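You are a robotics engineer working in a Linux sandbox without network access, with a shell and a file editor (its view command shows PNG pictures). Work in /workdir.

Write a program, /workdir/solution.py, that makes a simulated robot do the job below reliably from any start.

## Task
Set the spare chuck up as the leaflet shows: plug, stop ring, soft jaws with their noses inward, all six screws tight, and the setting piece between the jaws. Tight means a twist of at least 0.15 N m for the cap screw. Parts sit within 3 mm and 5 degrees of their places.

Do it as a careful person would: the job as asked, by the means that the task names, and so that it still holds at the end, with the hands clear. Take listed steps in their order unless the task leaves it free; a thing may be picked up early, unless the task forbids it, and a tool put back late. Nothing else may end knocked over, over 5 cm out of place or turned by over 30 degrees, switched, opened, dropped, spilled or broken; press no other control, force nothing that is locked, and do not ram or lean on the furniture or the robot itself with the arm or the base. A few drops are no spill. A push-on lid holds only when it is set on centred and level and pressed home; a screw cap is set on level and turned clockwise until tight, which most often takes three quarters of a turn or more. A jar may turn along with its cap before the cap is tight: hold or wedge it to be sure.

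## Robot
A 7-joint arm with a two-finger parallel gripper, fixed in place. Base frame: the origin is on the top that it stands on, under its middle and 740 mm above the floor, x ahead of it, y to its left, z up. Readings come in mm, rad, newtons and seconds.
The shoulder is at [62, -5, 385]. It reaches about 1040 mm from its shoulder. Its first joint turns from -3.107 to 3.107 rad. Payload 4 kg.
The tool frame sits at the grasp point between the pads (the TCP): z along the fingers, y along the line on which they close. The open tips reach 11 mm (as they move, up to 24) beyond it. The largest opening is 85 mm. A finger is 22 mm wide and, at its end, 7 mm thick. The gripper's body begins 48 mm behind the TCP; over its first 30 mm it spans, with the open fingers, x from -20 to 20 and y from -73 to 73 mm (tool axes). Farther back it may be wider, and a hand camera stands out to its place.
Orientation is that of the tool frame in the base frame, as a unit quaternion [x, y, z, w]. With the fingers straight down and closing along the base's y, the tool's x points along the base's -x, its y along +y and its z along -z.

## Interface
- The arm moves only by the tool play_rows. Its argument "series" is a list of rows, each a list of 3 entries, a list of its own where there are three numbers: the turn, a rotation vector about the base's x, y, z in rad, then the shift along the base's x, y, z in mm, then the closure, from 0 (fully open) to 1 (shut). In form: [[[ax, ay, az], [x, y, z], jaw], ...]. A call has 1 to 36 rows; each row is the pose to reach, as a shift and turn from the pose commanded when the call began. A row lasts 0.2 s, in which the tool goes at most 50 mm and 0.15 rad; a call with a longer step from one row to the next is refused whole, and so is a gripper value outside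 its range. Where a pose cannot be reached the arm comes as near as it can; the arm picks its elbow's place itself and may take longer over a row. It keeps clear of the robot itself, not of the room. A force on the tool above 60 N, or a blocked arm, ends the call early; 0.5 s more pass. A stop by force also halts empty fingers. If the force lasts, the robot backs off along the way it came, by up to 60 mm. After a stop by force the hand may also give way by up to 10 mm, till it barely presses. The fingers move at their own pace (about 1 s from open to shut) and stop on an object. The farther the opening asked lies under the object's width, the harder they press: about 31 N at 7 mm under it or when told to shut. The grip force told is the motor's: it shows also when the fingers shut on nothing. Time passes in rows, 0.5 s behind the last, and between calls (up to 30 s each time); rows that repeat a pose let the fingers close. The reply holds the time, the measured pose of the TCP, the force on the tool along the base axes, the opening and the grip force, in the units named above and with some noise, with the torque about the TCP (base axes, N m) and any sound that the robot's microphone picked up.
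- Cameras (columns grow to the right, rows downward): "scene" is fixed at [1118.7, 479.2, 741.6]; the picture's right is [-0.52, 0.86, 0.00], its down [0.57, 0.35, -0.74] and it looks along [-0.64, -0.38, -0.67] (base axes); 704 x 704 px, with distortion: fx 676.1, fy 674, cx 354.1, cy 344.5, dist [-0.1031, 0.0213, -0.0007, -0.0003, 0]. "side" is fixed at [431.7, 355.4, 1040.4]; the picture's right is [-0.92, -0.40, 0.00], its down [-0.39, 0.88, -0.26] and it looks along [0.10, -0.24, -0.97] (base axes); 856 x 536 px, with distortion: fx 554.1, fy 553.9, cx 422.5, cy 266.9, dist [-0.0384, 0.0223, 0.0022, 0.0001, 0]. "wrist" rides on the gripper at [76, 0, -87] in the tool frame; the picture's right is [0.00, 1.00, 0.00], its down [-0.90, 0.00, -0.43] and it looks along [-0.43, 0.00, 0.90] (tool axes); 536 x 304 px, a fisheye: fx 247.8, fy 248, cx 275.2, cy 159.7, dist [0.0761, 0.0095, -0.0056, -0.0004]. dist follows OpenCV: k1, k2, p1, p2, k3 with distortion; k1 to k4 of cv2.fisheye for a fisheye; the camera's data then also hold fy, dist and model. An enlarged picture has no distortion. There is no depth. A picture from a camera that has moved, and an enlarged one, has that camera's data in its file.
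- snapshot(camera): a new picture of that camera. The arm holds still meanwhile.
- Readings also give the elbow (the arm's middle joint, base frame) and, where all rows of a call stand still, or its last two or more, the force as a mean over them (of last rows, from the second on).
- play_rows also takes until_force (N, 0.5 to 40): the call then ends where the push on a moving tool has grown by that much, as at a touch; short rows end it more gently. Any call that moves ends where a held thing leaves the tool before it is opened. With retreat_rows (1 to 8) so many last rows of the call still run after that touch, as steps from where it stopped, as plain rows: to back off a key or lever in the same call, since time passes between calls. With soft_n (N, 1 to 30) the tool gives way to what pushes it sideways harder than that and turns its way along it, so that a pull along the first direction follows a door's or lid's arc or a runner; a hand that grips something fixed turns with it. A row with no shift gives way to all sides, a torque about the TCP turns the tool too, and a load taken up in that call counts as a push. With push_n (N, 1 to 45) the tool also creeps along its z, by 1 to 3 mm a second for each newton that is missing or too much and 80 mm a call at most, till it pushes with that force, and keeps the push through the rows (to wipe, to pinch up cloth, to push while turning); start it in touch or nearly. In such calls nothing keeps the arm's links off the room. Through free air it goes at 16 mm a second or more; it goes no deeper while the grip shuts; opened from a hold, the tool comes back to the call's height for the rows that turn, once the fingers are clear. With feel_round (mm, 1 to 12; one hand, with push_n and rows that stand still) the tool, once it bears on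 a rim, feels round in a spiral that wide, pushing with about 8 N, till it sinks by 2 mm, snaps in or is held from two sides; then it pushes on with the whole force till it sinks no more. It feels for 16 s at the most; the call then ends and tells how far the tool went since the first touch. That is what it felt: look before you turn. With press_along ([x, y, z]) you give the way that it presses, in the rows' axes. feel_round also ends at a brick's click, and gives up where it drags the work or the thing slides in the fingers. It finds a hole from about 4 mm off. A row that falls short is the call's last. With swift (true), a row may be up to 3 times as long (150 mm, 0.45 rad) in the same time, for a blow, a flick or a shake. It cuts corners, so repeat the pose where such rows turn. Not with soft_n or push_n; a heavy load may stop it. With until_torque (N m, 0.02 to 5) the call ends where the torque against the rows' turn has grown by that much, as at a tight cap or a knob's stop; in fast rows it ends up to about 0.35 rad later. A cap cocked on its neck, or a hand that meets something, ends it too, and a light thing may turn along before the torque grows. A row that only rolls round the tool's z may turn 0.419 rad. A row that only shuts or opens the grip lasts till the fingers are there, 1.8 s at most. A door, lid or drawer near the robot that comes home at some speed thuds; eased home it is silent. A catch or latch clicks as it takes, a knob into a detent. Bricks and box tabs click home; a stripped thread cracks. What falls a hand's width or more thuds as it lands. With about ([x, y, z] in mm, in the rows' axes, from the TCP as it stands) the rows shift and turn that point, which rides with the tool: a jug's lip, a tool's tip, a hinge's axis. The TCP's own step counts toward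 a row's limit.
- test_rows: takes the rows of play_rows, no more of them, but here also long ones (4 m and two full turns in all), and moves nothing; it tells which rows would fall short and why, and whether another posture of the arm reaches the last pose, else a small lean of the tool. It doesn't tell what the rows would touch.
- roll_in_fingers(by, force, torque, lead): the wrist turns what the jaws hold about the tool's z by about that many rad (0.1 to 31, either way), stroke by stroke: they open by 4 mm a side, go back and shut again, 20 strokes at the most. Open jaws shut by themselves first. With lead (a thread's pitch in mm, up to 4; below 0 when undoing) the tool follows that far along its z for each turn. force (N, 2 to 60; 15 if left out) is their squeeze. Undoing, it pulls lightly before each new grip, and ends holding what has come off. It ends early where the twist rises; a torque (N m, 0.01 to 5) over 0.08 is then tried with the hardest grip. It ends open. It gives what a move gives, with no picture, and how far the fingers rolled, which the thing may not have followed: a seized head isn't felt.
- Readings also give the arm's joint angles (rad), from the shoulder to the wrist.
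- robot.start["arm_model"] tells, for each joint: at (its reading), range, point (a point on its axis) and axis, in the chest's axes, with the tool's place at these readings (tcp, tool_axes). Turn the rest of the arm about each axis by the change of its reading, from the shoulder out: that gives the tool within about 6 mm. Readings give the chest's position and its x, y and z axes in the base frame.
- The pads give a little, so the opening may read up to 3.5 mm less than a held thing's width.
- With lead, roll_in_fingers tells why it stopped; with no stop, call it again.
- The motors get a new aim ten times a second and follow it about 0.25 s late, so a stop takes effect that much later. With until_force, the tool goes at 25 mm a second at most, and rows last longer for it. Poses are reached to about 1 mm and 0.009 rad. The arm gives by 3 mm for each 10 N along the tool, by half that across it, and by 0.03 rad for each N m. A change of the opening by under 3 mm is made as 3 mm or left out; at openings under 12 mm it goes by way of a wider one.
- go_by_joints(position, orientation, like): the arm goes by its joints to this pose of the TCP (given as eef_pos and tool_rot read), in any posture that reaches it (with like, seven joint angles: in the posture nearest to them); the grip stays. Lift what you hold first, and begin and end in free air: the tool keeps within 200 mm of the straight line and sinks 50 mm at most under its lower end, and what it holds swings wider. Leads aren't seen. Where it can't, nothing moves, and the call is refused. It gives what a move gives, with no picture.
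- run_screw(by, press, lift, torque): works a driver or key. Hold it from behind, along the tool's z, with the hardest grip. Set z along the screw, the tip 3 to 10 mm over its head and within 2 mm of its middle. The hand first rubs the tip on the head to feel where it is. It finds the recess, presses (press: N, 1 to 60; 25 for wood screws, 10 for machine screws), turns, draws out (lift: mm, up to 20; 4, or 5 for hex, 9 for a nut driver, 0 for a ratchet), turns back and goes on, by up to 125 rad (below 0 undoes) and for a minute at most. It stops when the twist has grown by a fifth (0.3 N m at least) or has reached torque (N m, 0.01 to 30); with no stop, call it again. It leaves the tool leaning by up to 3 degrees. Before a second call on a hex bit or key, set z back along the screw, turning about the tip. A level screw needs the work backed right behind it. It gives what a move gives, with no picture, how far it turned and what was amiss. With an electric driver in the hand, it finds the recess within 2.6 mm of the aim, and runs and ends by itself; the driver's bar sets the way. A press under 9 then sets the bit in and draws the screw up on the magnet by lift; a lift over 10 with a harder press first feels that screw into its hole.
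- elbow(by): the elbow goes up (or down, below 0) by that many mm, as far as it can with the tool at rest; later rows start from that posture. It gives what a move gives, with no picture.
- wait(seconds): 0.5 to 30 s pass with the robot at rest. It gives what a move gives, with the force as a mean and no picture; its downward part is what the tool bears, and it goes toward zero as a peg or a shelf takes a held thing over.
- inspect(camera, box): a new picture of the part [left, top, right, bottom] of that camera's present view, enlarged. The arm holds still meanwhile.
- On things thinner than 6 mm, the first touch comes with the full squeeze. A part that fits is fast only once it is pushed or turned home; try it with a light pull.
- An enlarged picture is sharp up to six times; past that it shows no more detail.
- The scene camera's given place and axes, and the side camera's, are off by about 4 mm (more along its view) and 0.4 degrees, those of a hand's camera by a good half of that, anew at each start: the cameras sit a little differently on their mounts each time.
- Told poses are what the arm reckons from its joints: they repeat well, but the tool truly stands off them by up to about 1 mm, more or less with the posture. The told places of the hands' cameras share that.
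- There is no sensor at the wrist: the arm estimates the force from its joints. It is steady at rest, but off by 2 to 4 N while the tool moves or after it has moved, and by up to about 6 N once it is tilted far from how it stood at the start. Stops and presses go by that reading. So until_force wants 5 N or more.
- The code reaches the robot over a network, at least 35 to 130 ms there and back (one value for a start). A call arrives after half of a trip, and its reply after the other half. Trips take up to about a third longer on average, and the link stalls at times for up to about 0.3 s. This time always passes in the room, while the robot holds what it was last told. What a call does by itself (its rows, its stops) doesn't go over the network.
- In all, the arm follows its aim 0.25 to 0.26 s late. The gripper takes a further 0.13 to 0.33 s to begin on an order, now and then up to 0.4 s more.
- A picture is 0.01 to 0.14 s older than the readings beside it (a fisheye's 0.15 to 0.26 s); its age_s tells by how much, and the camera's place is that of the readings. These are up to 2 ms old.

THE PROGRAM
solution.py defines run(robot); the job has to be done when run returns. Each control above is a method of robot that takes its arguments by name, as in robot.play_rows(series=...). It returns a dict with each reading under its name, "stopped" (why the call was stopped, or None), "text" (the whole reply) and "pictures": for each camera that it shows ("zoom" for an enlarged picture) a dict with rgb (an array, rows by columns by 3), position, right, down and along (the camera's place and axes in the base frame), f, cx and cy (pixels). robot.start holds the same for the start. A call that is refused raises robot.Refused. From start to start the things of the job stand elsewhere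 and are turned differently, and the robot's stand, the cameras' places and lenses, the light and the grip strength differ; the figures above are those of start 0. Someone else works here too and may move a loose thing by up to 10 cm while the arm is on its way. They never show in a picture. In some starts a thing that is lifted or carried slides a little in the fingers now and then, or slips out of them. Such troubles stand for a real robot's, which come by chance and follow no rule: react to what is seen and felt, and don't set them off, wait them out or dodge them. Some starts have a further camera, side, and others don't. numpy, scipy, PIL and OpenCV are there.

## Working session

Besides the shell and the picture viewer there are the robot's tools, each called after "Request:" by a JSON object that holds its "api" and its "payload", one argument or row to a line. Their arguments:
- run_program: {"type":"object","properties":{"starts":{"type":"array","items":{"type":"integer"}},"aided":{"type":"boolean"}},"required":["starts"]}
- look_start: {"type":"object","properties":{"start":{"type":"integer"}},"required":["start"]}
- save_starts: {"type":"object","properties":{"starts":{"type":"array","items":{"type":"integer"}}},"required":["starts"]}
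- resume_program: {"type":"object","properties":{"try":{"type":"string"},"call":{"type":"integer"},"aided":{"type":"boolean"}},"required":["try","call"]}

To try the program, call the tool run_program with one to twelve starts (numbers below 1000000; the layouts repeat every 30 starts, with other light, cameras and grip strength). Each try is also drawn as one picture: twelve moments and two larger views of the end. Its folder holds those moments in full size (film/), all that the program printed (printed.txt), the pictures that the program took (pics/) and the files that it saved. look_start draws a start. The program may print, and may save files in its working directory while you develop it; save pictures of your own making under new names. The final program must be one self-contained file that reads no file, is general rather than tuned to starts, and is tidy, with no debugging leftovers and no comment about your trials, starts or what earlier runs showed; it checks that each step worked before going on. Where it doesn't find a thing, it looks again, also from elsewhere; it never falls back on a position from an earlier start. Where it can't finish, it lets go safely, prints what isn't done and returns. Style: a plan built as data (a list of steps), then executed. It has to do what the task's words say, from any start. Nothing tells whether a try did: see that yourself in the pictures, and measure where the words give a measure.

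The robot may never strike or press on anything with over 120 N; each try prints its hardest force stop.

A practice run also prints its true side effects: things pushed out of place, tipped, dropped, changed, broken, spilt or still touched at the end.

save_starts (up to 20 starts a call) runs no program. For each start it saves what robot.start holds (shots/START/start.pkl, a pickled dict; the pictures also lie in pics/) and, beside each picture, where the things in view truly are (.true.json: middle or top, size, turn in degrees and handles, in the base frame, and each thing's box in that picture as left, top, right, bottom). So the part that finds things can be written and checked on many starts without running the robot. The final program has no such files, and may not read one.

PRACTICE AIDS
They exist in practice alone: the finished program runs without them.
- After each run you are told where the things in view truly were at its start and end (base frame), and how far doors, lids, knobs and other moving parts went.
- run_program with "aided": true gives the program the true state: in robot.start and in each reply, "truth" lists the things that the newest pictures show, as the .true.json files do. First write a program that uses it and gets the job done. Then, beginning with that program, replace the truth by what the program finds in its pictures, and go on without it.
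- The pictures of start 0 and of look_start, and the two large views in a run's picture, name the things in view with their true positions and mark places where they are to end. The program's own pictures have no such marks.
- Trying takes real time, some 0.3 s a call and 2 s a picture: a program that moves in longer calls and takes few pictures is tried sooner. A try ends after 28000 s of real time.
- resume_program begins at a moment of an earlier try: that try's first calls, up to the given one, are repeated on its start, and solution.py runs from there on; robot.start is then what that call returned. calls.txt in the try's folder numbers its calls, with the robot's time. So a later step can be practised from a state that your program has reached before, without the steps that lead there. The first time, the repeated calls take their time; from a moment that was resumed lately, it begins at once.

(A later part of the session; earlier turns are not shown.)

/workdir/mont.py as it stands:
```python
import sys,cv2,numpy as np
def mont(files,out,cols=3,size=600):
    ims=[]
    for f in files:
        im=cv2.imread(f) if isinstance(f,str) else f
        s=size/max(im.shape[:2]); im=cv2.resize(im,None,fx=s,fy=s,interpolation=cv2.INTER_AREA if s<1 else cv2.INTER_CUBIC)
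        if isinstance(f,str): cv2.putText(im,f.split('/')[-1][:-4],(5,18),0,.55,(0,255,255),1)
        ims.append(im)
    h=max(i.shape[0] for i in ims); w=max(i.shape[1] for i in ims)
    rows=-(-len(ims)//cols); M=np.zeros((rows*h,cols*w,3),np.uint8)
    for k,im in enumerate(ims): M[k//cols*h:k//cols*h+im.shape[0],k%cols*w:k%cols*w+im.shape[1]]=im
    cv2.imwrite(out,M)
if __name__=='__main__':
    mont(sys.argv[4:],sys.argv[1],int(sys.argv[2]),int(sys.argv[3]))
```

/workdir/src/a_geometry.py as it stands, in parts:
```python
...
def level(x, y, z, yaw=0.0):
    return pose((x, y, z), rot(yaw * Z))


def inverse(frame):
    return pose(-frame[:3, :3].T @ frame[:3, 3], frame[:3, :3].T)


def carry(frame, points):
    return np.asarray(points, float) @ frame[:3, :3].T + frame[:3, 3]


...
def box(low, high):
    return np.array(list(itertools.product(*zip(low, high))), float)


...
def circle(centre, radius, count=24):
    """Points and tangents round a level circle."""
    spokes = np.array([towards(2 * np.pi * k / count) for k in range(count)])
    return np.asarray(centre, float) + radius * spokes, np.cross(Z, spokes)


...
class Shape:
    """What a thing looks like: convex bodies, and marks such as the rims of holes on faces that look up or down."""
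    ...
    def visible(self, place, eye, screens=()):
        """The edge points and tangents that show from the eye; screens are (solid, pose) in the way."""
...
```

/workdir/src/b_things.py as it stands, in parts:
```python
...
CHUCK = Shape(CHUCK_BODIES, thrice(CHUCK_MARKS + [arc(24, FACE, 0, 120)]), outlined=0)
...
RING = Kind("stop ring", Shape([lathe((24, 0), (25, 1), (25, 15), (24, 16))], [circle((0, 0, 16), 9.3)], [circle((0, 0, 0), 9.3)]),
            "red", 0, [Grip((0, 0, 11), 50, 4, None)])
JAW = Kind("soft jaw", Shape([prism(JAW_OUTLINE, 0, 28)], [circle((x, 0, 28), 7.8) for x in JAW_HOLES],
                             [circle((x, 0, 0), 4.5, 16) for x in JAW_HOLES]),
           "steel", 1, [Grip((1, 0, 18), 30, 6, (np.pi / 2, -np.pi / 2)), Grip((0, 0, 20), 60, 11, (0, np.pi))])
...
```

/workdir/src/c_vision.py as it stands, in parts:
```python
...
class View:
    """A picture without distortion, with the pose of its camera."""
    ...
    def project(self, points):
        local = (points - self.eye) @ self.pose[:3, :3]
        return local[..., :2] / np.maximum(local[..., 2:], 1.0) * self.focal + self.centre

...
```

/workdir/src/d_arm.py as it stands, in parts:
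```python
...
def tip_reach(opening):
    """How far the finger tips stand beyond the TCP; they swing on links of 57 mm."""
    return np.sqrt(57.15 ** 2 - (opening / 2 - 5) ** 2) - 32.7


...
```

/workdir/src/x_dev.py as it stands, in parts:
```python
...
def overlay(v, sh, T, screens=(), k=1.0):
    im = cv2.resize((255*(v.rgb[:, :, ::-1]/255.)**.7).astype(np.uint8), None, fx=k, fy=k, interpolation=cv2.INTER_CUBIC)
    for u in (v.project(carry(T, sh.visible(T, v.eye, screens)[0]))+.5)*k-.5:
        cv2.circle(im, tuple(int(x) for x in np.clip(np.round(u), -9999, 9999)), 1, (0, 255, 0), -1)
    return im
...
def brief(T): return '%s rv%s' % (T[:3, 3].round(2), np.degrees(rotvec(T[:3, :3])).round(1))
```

View /workdir/tmp/a.png

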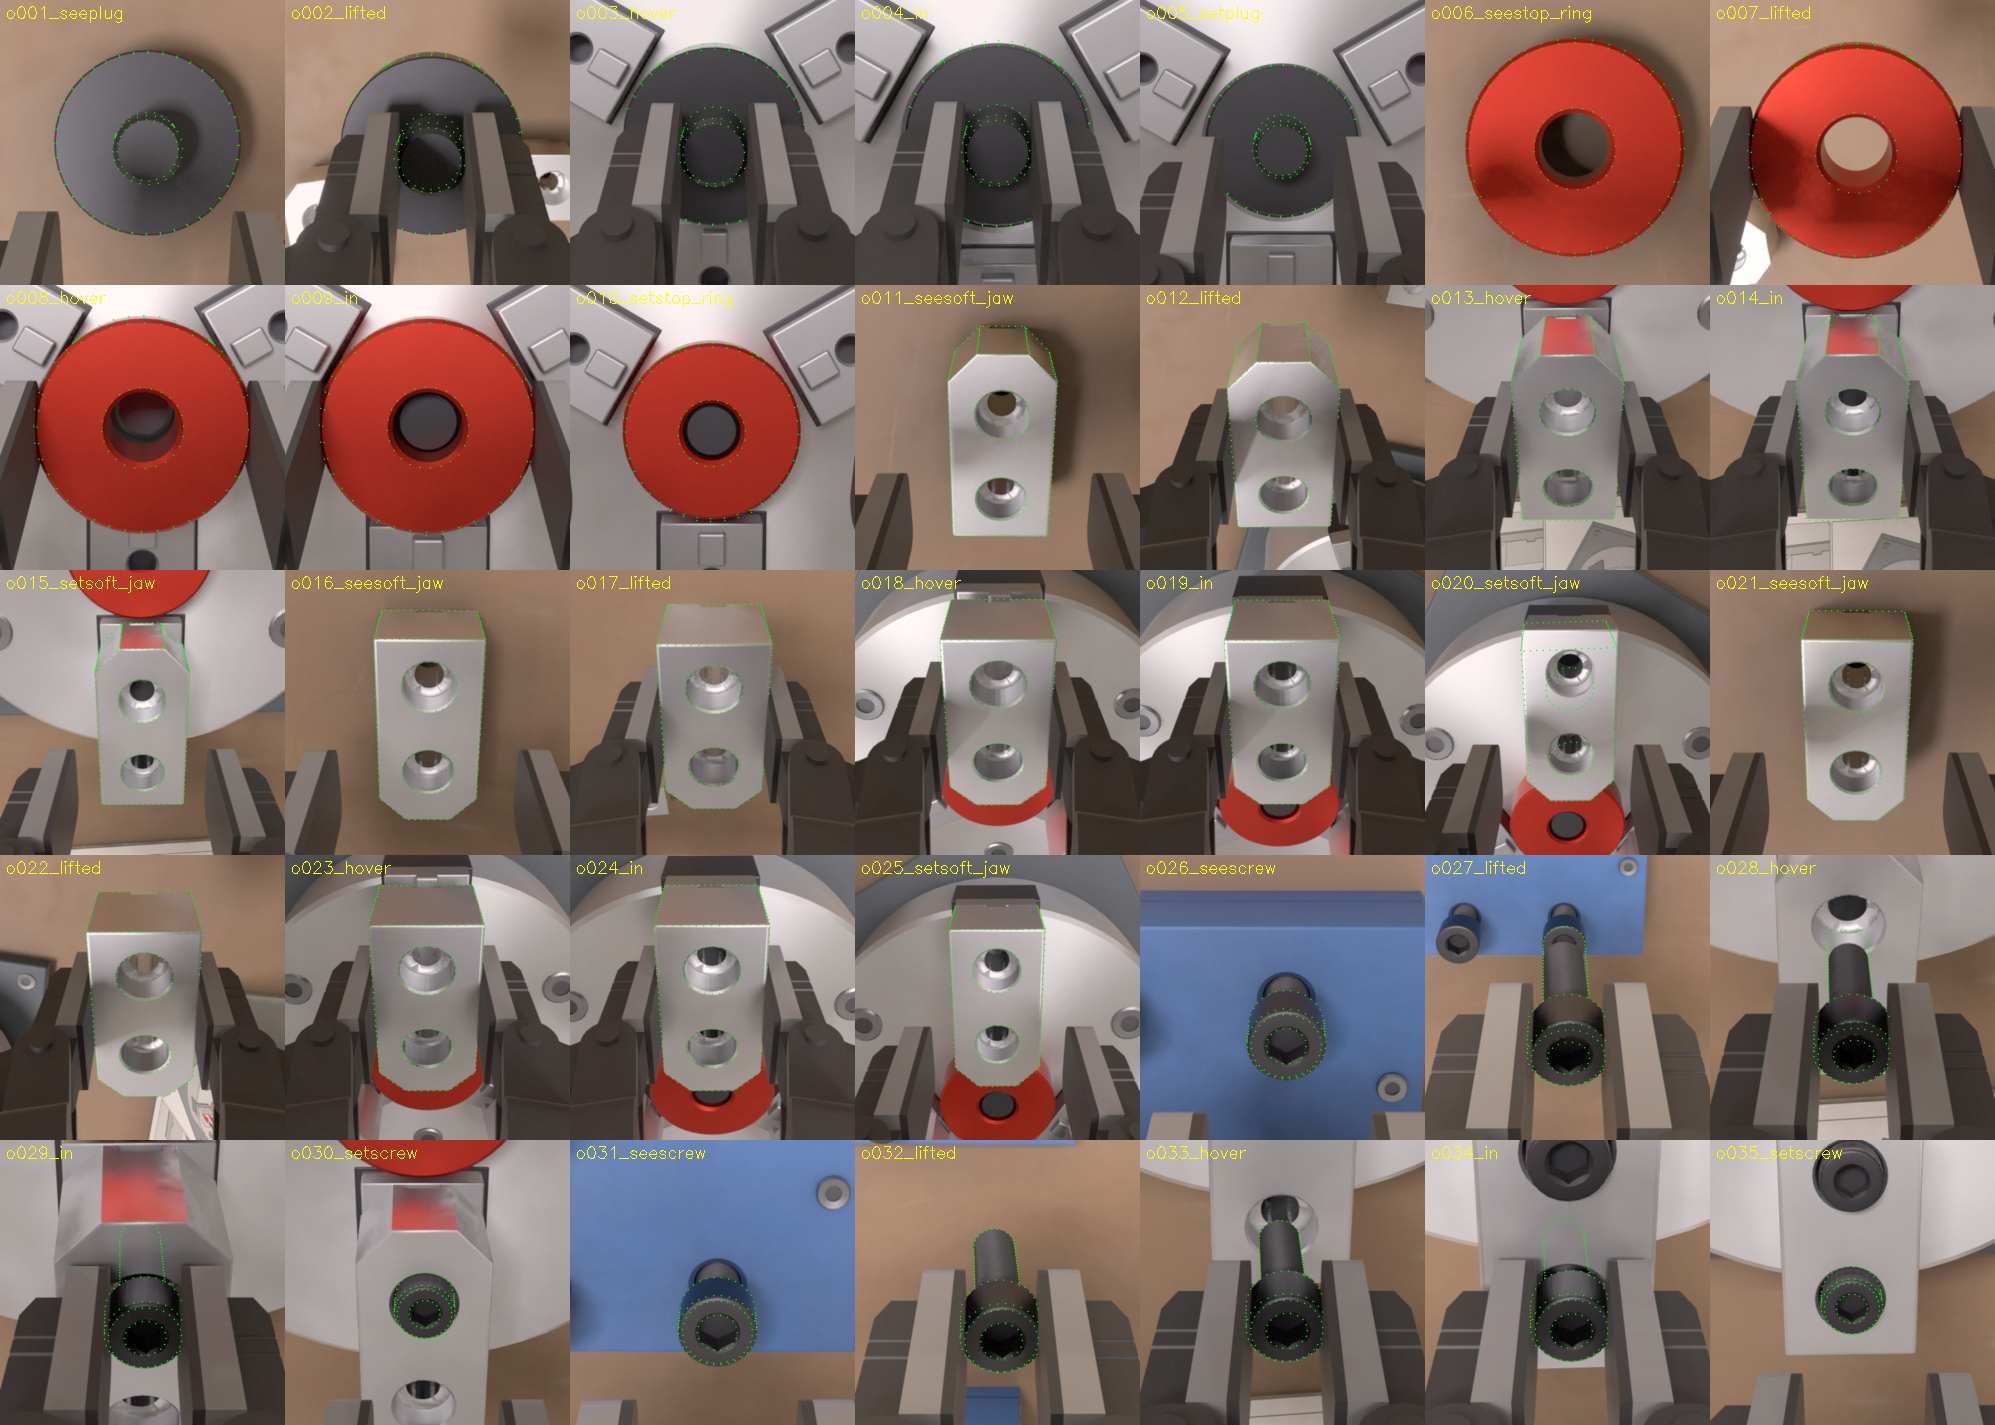

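```bash
cd /workdir; cat > t3.py <<'E'
for f in ('a_geometry','b_things','c_vision','d_arm','x_dev'): exec(open(f'src/{f}.py').read())
from mont import mont
keep,C,corr=pickle.load(open('runs/006_start0/keep.pkl','rb'))
def mk(k):
    tag,name,told,ps,focal,centre,rgb,tool,op,P,F=k
    return View(dict(right=told[:3,0],down=told[:3,1],along=told[:3,2],position=told[:3,3],f=focal[0],cx=centre[0]+.5,cy=centre[1]+.5,rgb=rgb),corr)
ims=[]
for i in (6,7,8,11,14):
    k=keep[i];v=mk(k);tool=k[7];op=k[8]
    pad=box((-11,0,-37.5),(11,7,0))+(0,op/2,tip_reach(op))
    F=Shape([pad,pad*(1,-1,1)],spacing=1)
    im=overlay(v,F,tool,k=1.6)
    for sh,T,S,col in ((CHUCK,C,[(JAW.shape.solids[0],k[10])],(0,0,255)),(JAW.shape,k[10],[],(255,0,0)),(RING.shape,C@level(0,0,71),[(JAW.shape.solids[0],k[10])],(0,255,255))):
        for u in (v.project(carry(T,sh.visible(T,v.eye,S)[0]))+.5)*1.6-.5: cv2.circle(im,tuple(int(x) for x in np.clip(np.round(u),-999,9999)),1,col,-1)
    ims.append(im); print(k[0],k[1],brief(inverse(tool)@k[10]), brief(inverse(C)@k[10]))
mont([ims[2],ims[3]],'tmp/a.png',2,857)
E
python3 t3.py
```

```text
lifted soft jaw [-0.72  0.8  28.73] rv[  -0.5 -179.4   -0.2] [-121.81  197.94  131.12] rv[  0.1   0.5 -75.6]
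hover soft jaw [-0.83  0.8  28.78] rv[  -0.3 -179.6   -0.1] [56.66  0.77 89.82] rv[ 0.1 -0.2  0.1]
in soft jaw [-0.84  0.8  28.54] rv[  -0.3 -179.7   -0.1] [58.59  0.45 79.64] rv[ 0.  -0.2 -0.4]
in soft jaw [-2.71  0.69 29.28] rv[-179.5   -0.1    0.2] [-29.64  52.57  81.76] rv[  0.2   0.3 119.9]
in soft jaw [-3.83  0.71 29.82] rv[-179.7    0.4   -0.4] [-28.9  -49.45  78.87] rv[   0.2   -0.3 -120. ]
```

View /workdir/tmp/a.png

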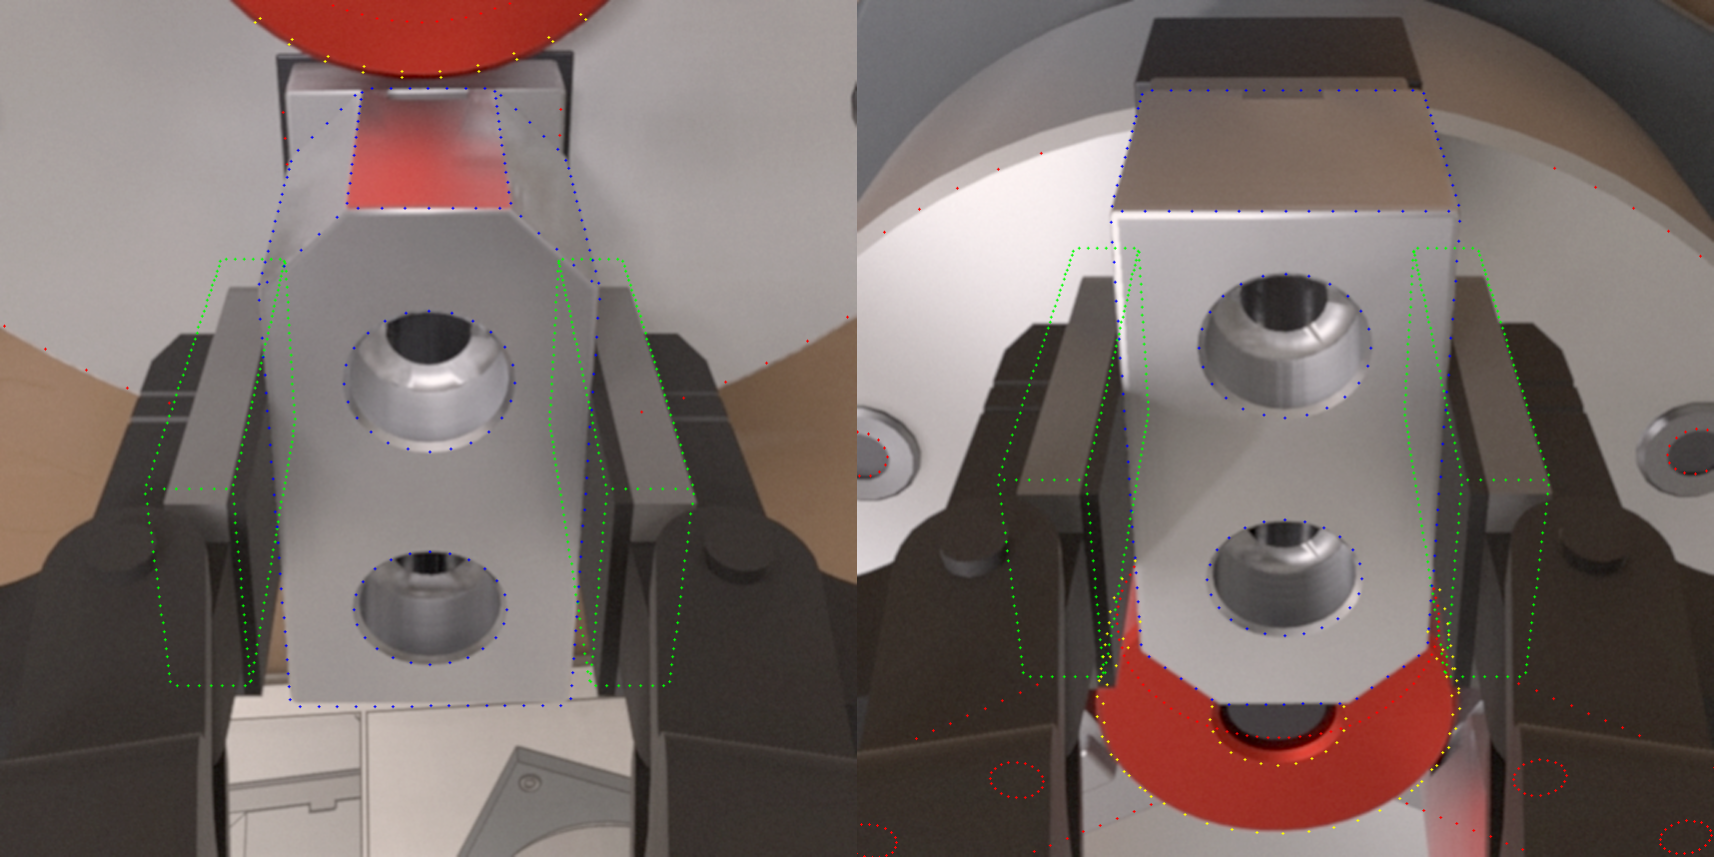

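```bash
cd /workdir; ls; wc -l src/*.py exp1.py; cat src/a_geometry.py src/b_things.py
```

```text
base0.py
dev.py
exp1.py
m1.py
m2.py
m3.py
m4.py
m5.py
mont.py
pics
runs
shots
solution.py
src
start0
t1.py
t2.py
t3.py
tmp
  179 src/a_geometry.py
   60 src/b_things.py
  149 src/c_vision.py
  191 src/d_arm.py
   15 src/x_dev.py
   57 exp1.py
  651 total
"""Sets up the spare chuck: plug, stop ring, soft jaws, six tight screws and the setting piece.

Lengths are in mm and angles in rad. A pose is a 4 x 4 matrix, in the base frame unless it says otherwise.
"""
import itertools
from collections import namedtuple

import cv2
import numpy as np
from scipy.optimize import least_squares
from scipy.spatial import ConvexHull
from scipy.spatial.transform import Rotation

X, Y, Z = np.eye(3)
DEG = np.pi / 180


class Trouble(Exception):
    """A step did not work."""


# ---------------------------------------------------------------- geometry

def rot(vector):
    return Rotation.from_rotvec(vector).as_matrix()


def rotvec(matrix):
    return Rotation.from_matrix(matrix).as_rotvec()


def pose(place=(0, 0, 0), axes=np.eye(3)):
    result = np.eye(4)
    result[:3, :3], result[:3, 3] = axes, place
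    return result


def level(x, y, z, yaw=0.0):
    return pose((x, y, z), rot(yaw * Z))


def inverse(frame):
    return pose(-frame[:3, :3].T @ frame[:3, 3], frame[:3, :3].T)


def carry(frame, points):
    return np.asarray(points, float) @ frame[:3, :3].T + frame[:3, 3]


def shifted(frame, shift):
    return pose(frame[:3, 3] + shift, frame[:3, :3])


def turned(frame, vector, pivot):
    """The frame turned by a rotation vector about a point."""
    turn = rot(vector)
    return pose(pivot + turn @ (frame[:3, 3] - pivot), turn @ frame[:3, :3])


def unit(vector):
    return vector / np.maximum(np.linalg.norm(vector, axis=-1, keepdims=True), 1e-12)


def wrap(angle):
    return (angle + np.pi) % (2 * np.pi) - np.pi


def heading(vector):
    return np.arctan2(vector[1], vector[0])


def towards(angle):
    return np.array([np.cos(angle), np.sin(angle), 0.0])


def swing(start, end):
    """The shortest rotation vector that takes one direction to another."""
    axis = np.cross(start, end)
    return unit(axis) * np.arctan2(np.linalg.norm(axis), np.dot(start, end))


def angle_between(a, b):
    return np.arctan2(np.linalg.norm(np.cross(a, b)), np.dot(a, b))


def apart(a, b):
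    """The level distance between two poses."""
    return np.linalg.norm(a[:2, 3] - b[:2, 3])


def box(low, high):
    return np.array(list(itertools.product(*zip(low, high))), float)


def prism(outline, *heights):
    return np.array([(x, y, z) for x, y in outline for z in heights], float)


def lathe(*profile, sides=40):
    """The corners of a turned body with this profile of (radius, height)."""
    return np.array([r * towards(2 * np.pi * k / sides) + z * Z for r, z in profile for k in range(sides)])


def circle(centre, radius, count=24):
    """Points and tangents round a level circle."""
    spokes = np.array([towards(2 * np.pi * k / count) for k in range(count)])
    return np.asarray(centre, float) + radius * spokes, np.cross(Z, spokes)


def line(start, end, spacing=2.0):
    """Points and tangents along a straight edge."""
    start, end = np.asarray(start, float), np.asarray(end, float)
    count = max(1, int(np.linalg.norm(end - start) / spacing))
    shares = (np.arange(count)[:, None] + 0.5) / count
    return start + shares * (end - start), np.tile(unit(end - start), (count, 1))


class Solid:
    """A convex body, the hull of its corners."""

    def __init__(self, corners):
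        self.corners = np.asarray(corners, float)
        self.hull = ConvexHull(self.corners)
        self.planes = np.unique(self.hull.equations.round(4), axis=0)

    def clearance(self, points):
        """A lower bound for each point's distance from the body, below zero inside it."""
        return (points @ self.planes[:, :3].T + self.planes[:, 3]).max(axis=-1)

    def hides(self, points, eye):
        """Which of the points lie behind the body, as seen from the eye."""
        heights = points @ self.planes[:, :3].T + self.planes[:, 3] + 0.15
        slopes = (eye - points) @ self.planes[:, :3].T
        crossing = -heights / np.where(np.abs(slopes) < 1e-9, 1e-9, slopes)
        enters = np.where(slopes < 0, crossing, 0).max(axis=1)
        leaves = np.where(slopes >= 0, crossing, 1).min(axis=1)
        return np.maximum(enters, 0) < leaves

    def edges(self, spacing):
        """Points along the edges, their tangents and the normals of the two faces that meet there."""
        hull, found = self.hull, []
        for face, neighbours in enumerate(hull.neighbors):
            for corner, other in enumerate(neighbours):
                normals = hull.equations[[face, other], :3]
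                if face < other and normals[0] @ normals[1] < 0.9999:
                    points, tangents = line(*hull.points[np.delete(hull.simplices[face], corner)], spacing)
                    found.append(np.hstack([points, tangents, np.tile(normals.ravel(), (len(points), 1))]))
        return np.vstack(found)


class Shape:
    """What a thing looks like: convex bodies, and marks such as the rims of holes on faces that look up or down."""

    def __init__(self, bodies, marks=(), under=(), spacing=2.0, creases=True, outlined=None):
        self.solids = [Solid(body) for body in bodies]
        rows = [solid.edges(spacing) for solid in self.solids[:outlined]]
        plain = sum(len(row) for row in rows)
        for normal, group in ((Z, marks), (-Z, under)):
            rows += [np.hstack([p, t, np.tile(normal, (len(p), 2))]) for p, t in group]
        self.points, self.tangents, self.first, self.second = np.hsplit(np.vstack(rows), 4)
        self.drawn = creases & ((self.first * self.second).sum(axis=1) < 0.8)
        self.drawn[plain:] = True
        self.corners = np.vstack([solid.corners for solid in self.solids])
        self.middle = (self.corners.min(axis=0) + self.corners.max(axis=0)) / 2
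        self.radius = np.linalg.norm(self.corners - self.middle, axis=1).max()

    def visible(self, place, eye, screens=()):
        """The edge points and tangents that show from the eye; screens are (solid, pose) in the way."""
        own_eye = carry(inverse(place), eye)
        sight = own_eye - self.points
        first, second = (self.first * sight).sum(axis=1) > 0, (self.second * sight).sum(axis=1) > 0
        shown = (first != second) | (self.drawn & first)
        points, tangents = self.points[shown], self.tangents[shown]
        for solid, frame in [(solid, place) for solid in self.solids] + list(screens):
            into = inverse(frame)
            free = ~solid.hides(carry(into @ place, points), carry(into, eye))
            points, tangents = points[free], tangents[free]
        return points, tangents


# ---------------------------------------------------------------- the things of the job

FACE, MASTER_TOP, JAW_TOP = 71.0, 79.0, 107.0      # heights on the chuck
JAW_RADIUS = 57.8                                  # from the chuck's axis to the middle of a seated jaw
JAW_HOLES = (-12.0, 16.0)                          # along a jaw, whose nose points to -x
THIRDS = [2 * np.pi * k / 3 for k in range(3)]
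BLOCK_HOLES = [(x, y) for x in (-32, 0, 32) for y in (-18, 18)]
HOLE_FLOOR = 6.0                                   # of the holes in the screw block and in the key's stand


def thrice(marks):
    return [(points @ rot(third * Z).T, tangents @ rot(third * Z).T) for third in THIRDS for points, tangents in marks]


def arc(radius, height, start, end):
    points, tangents = circle((0, 0, height), radius, 90)
    kept = slice(round(start / 4), round(end / 4))
    return points[kept], tangents[kept]


def rounded_box(low, high, radius):
    bulges = [unit(np.array(way, float)) for way in itertools.product((0, 1), repeat=3) if any(way)]
    return np.vstack([box(np.add(low, radius * (1 - bulge)), np.subtract(high, radius * (1 - bulge))) for bulge in bulges])


CHUCK_BODIES = [lathe((85, 10), (85, FACE - 2), (83, FACE))] + [
    box((JAW_RADIUS - 30, -15, FACE), (JAW_RADIUS + 30, 15, MASTER_TOP)) @ rot(third * Z).T for third in THIRDS]
CHUCK_MARKS = ([circle((JAW_RADIUS + x, 0, MASTER_TOP), 4.0, 20) for x in JAW_HOLES]
               + [line((JAW_RADIUS + a, y, MASTER_TOP), (JAW_RADIUS + b, y, MASTER_TOP), 3)
                  for y in (-15, 15) for a, b in ((-28, -3), (8, 29))]
               + [line((JAW_RADIUS + 30, 5 * y, MASTER_TOP), (JAW_RADIUS + 30, 15 * y, MASTER_TOP), 3) for y in (-1, 1)]
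               + [circle((-66.1, 0, FACE + 0.5), 3.85, 16), arc(83, FACE, 20, 100)])
CHUCK = Shape(CHUCK_BODIES, thrice(CHUCK_MARKS + [arc(24, FACE, 0, 120)]), outlined=0)
PLATE = Shape([box((-100, -100, 0), (100, 100, 10)), CHUCK_BODIES[0]], spacing=5, outlined=1)
BLOCK = Shape([box((-57, -32, 0), (57, 32, 22))], spacing=3)
KEY_STAND = Shape([box((-28, -22, 0), (28, 22, 40))], [circle((0, 0, 40), 4.6, 20)])

# A grip: the pads close on `point` across `width`, with their lowest corner `floor` above the part's foot.
# `ways` are the headings of the closing line in the part's frame, or None where any will do.
Grip = namedtuple("Grip", "point width floor ways")
# `turns` is the number of turns about its own z that leave the part as it was; 0 for a round one.
Kind = namedtuple("Kind", "name shape colour turns grips")

JAW_OUTLINE = [(30, -15), (30, 15), (-22, 15), (-30, 7), (-30, -7), (-22, -15)]
PLUG = Kind("plug", Shape([lathe((22.5, 0), (23, 0.5), (23, 14.5), (22.5, 15)), lathe((8, 15), (8, 29), (7, 30), sides=24)]),
            "black", 0, [Grip((0, 0, 24), 16, 17, None)])
RING = Kind("stop ring", Shape([lathe((24, 0), (25, 1), (25, 15), (24, 16))], [circle((0, 0, 16), 9.3)], [circle((0, 0, 0), 9.3)]),
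            "red", 0, [Grip((0, 0, 11), 50, 4, None)])
JAW = Kind("soft jaw", Shape([prism(JAW_OUTLINE, 0, 28)], [circle((x, 0, 28), 7.8) for x in JAW_HOLES],
                             [circle((x, 0, 0), 4.5, 16) for x in JAW_HOLES]),
           "steel", 1, [Grip((1, 0, 18), 30, 6, (np.pi / 2, -np.pi / 2)), Grip((0, 0, 20), 60, 11, (0, np.pi))])
SCREW = Kind("screw", Shape([lathe((6.5, 25), (6.5, 32.3), (5.8, 33), sides=32), lathe((3.3, 0), (4, 0.7), (4, 25), sides=24)],
                            [circle((0, 0, 33), 3.3, 18)], spacing=1.0),
             "black", 0, [Grip((0, 0, 29.5), 13, 24.5, None)])
PIECE = Kind("setting piece", Shape([lathe((26, 0), (27.5, 1.5), (27.5, 38.5), (26, 40))]),
             "brass", 0, [Grip((0, 0, 31), 55, 22, None)])
KEY = Kind("key", Shape([rounded_box((-38, -9, 98), (38, 9, 116), 4), lathe((3.46, 0), (3.46, 98), sides=6)], creases=False),
           "orange", 2, [Grip((0, 0, 107), 18, 94, (np.pi / 2, -np.pi / 2))])
```

```bash
cd /workdir; cat src/c_vision.py src/x_dev.py
```

```text
# ---------------------------------------------------------------- pictures

def camera_pose(picture):
    axes = np.array([picture["right"], picture["down"], picture["along"]]).T
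    return pose(picture["position"], rot(rotvec(axes)))


def raw_pixels(picture, points):
    """Where points, given in the camera's frame, lie in its own distorted picture."""
    matrix = np.array([[picture["f"], 0, picture["cx"]], [0, picture.get("fy", picture["f"]), picture["cy"]], [0, 0, 1]])
    project = cv2.fisheye.projectPoints if picture.get("model") == "fisheye" else cv2.projectPoints
    distortion = np.array(picture.get("dist", np.zeros(4)), float)
    return project(np.reshape(points, (-1, 1, 3)), np.zeros(3), np.zeros(3), matrix, distortion)[0].reshape(-1, 2)


def sample(image, pixels):
    flat = np.ascontiguousarray(pixels, np.float32).reshape(-1, pixels.shape[-2], 2)
    values = cv2.remap(image, flat, None, cv2.INTER_LINEAR, borderMode=cv2.BORDER_REPLICATE)
    return values.reshape(pixels.shape[:-1] + image.shape[2:])


class View:
    """A picture without distortion, with the pose of its camera."""

    def __init__(self, picture, correction=np.eye(4)):
        self.told = camera_pose(picture)
        self.pose = self.told @ correction
        self.focal = np.array([picture["f"], picture.get("fy", picture["f"])])
        self.centre = np.array([picture["cx"], picture["cy"]]) - 0.5
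        self.rgb = np.ascontiguousarray(picture["rgb"])
        if "dist" in picture:
            matrix = np.vstack([np.c_[np.diag(self.focal), self.centre], Z])
            self.rgb = cv2.undistort(self.rgb, matrix, np.array(picture["dist"], float))
        self.size = np.array(self.rgb.shape[1::-1])
        self.tones = cv2.GaussianBlur(16 * np.sqrt(self.rgb.astype(np.float32)), (0, 0), 0.9)

    @property
    def eye(self):
        return self.pose[:3, 3]

    def project(self, points):
        local = (points - self.eye) @ self.pose[:3, :3]
        return local[..., :2] / np.maximum(local[..., 2:], 1.0) * self.focal + self.centre

    def on_plane(self, pixel, height):
        ray = self.pose[:3, :3] @ np.append((pixel - self.centre) / self.focal, 1)
        return self.eye + ray * (height - self.eye[2]) / min(ray[2], -1e-3)

    def shows(self, pixels, margin=2):
        return ((pixels > margin) & (pixels < self.size - 1 - margin)).all(axis=-1)

    def scale(self, point):
        """Pixels to the mm at that point."""
        return self.focal[0] / max((point - self.eye) @ self.pose[:3, 2], 1.0)

    def normals(self, points, tangents):
        along = unit(self.project(points + 0.1 * tangents) - self.project(points))
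        return along[..., ::-1] * (-1, 1)

    def edge_field(self, blur):
        """For each pixel a tensor that gives the strength, up to about 1, of an edge in any direction."""
        smooth = cv2.GaussianBlur(self.tones, (0, 0), max(0.5 * blur, 0.3))
        gx, gy = (cv2.Sobel(smooth, cv2.CV_32F, *order, scale=max(blur, 2.0) / 16) for order in ((1, 0), (0, 1)))
        tensor = np.dstack([(gx * gx).sum(axis=2), (gx * gy).sum(axis=2), (gy * gy).sum(axis=2)])
        return tensor / (tensor[..., :1] + tensor[..., 2:] + 12.0 ** 2)

    def nearest_edges(self, points, tangents, reach):
        """Searches across each model edge; gives the pixel found, the normal, and whether an edge is there."""
        pixels, normals = self.project(points), self.normals(points, tangents)
        count = max(4, int(2 * reach * self.scale(points.mean(axis=0))))
        steps = 0.5 * np.arange(-count - 2, count + 3)
        across = pixels[:, None] + steps[:, None] * normals[:, None]
        along = (normals[:, ::-1] * (1, -1))[:, None]
        profile = sum(sample(self.tones, across + side * along) for side in (-1.5, 0, 1.5)) / 3
        slope = np.linalg.norm(profile[:, 2:] - profile[:, :-2], axis=2)
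        before, peak, after, steps = slope[:, :-2], slope[:, 1:-1], slope[:, 2:], steps[2:-2]
        worth = np.where((peak >= before) & (peak > after), np.sqrt(peak), 0) * (1 - 0.6 * (steps / steps[-1]) ** 2)
        best = np.arange(len(points)), worth.argmax(axis=1)
        bend = np.minimum(before[best] - 2 * peak[best] + after[best], -1e-6)
        offset = steps[best[1]] + np.clip(0.25 * (before[best] - after[best]) / bend, -0.5, 0.5)
        found = (worth[best] > 0) & (peak[best] > 2.5) & self.shows(pixels)
        return pixels + offset[:, None] * normals, normals, found


Fit = namedtuple("Fit", "pose quality")
ON_A_TOP = np.array([20, 20, 0.5, 0.002, 0.002, 0.5])


def best_guesses(view, shape, guesses, shifts, blur, screens=(), keep=3):
    """Tries each guessed pose at each shift and gives those whose edges fall best on the picture's."""
    field = view.edge_field(blur * view.scale(carry(guesses[0], shape.middle)))
    ranked = []
    for guess in guesses:
        points, tangents = shape.visible(guess, view.eye, screens)
        if len(points) < 8:
            continue
        stride = 1 + len(points) // 160
        points, tangents = carry(guess, points[::stride]), tangents[::stride] @ guess[:3, :3].T
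        u, v = view.normals(points, tangents).T
        pixels = view.project(points + shifts[:, None])
        tensor = sample(field, pixels)
        across = tensor[..., 0] * u * u + 2 * tensor[..., 1] * u * v + tensor[..., 2] * v * v
        scores = ((1.5 * across - 0.5 * (tensor[..., 0] + tensor[..., 2])) * view.shows(pixels)).mean(axis=1)
        ranked.append((scores.max(), shifted(guess, shifts[scores.argmax()])))
    return [guess for _, guess in sorted(ranked, key=lambda entry: -entry[0])[:keep]]


def grid(first, second, reach, step):
    """Shifts that cover a disc in the plane of two directions."""
    steps = step * np.arange(-int(reach / step), int(reach / step) + 1)
    return np.array([a * first + b * second for a in steps for b in steps if np.hypot(a, b) <= reach + 1e-6])


def softened(misses, scale):
    """Residuals in which stray edges count for little."""
    return np.sign(misses) * scale * np.sqrt(np.log1p((misses / scale) ** 2))


def refine(views, shape, guess, freedom=ON_A_TOP, axes=np.eye(3), screens=(), reaches=(2.0, 1.2, 0.7, 0.5)):
    """Fits the shape's edges to the pictures. Freedom: how far it may shift along and turn about the axes."""
    pivot = carry(guess, shape.middle)
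    grain = max(1.0, 3.0 / max(view.scale(pivot) for view in views))
    change, quality = np.zeros(6), 0.0

    def moved(by):
        return shifted(turned(guess, axes @ by[3:], pivot), axes @ by[:3])

    for reach in reaches:
        place, matches, expected = moved(change), [], 0
        for view in views:
            points, tangents = shape.visible(place, view.eye, screens)
            if len(points):
                pixels, normals, found = view.nearest_edges(carry(place, points), tangents @ place[:3, :3].T, reach * grain)
                matches.append((view, points[found], pixels[found], normals[found] / view.scale(pivot)))
                expected += len(points)
        if sum(len(match[1]) for match in matches) < 10:
            return Fit(place, 0.0)

        def misses(by):
            frame = moved(by)
            return np.concatenate([((view.project(carry(frame, points)) - pixels) * normals).sum(axis=1)
                                   for view, points, pixels, normals in matches])

        change = least_squares(lambda by: np.append(softened(misses(by), 0.25 * reach * grain), 0.4 * by / freedom), change,
                               x_scale=[1, 1, 1, 0.03, 0.03, 0.03], max_nfev=8).x
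        quality = (np.abs(misses(change)) < 0.25 * grain).sum() / expected
    return Fit(moved(change), quality)


# dev hooks
import pickle, time
np.set_printoptions(precision=2, suppress=True, linewidth=170)
_count = [0]
def overlay(v, sh, T, screens=(), k=1.0):
    im = cv2.resize((255*(v.rgb[:, :, ::-1]/255.)**.7).astype(np.uint8), None, fx=k, fy=k, interpolation=cv2.INTER_CUBIC)
    for u in (v.project(carry(T, sh.visible(T, v.eye, screens)[0]))+.5)*k-.5:
        cv2.circle(im, tuple(int(x) for x in np.clip(np.round(u), -9999, 9999)), 1, (0, 255, 0), -1)
    return im
def show(tag, v, sh, T, screens=()):
    _count[0] += 1
    cv2.imwrite('o%03d_%s.jpg' % (_count[0], tag.replace(' ', '_')), overlay(v, sh, T, screens))
    return _count[0]
def brief(T): return '%s rv%s' % (T[:3, 3].round(2), np.degrees(rotvec(T[:3, :3])).round(1))
```

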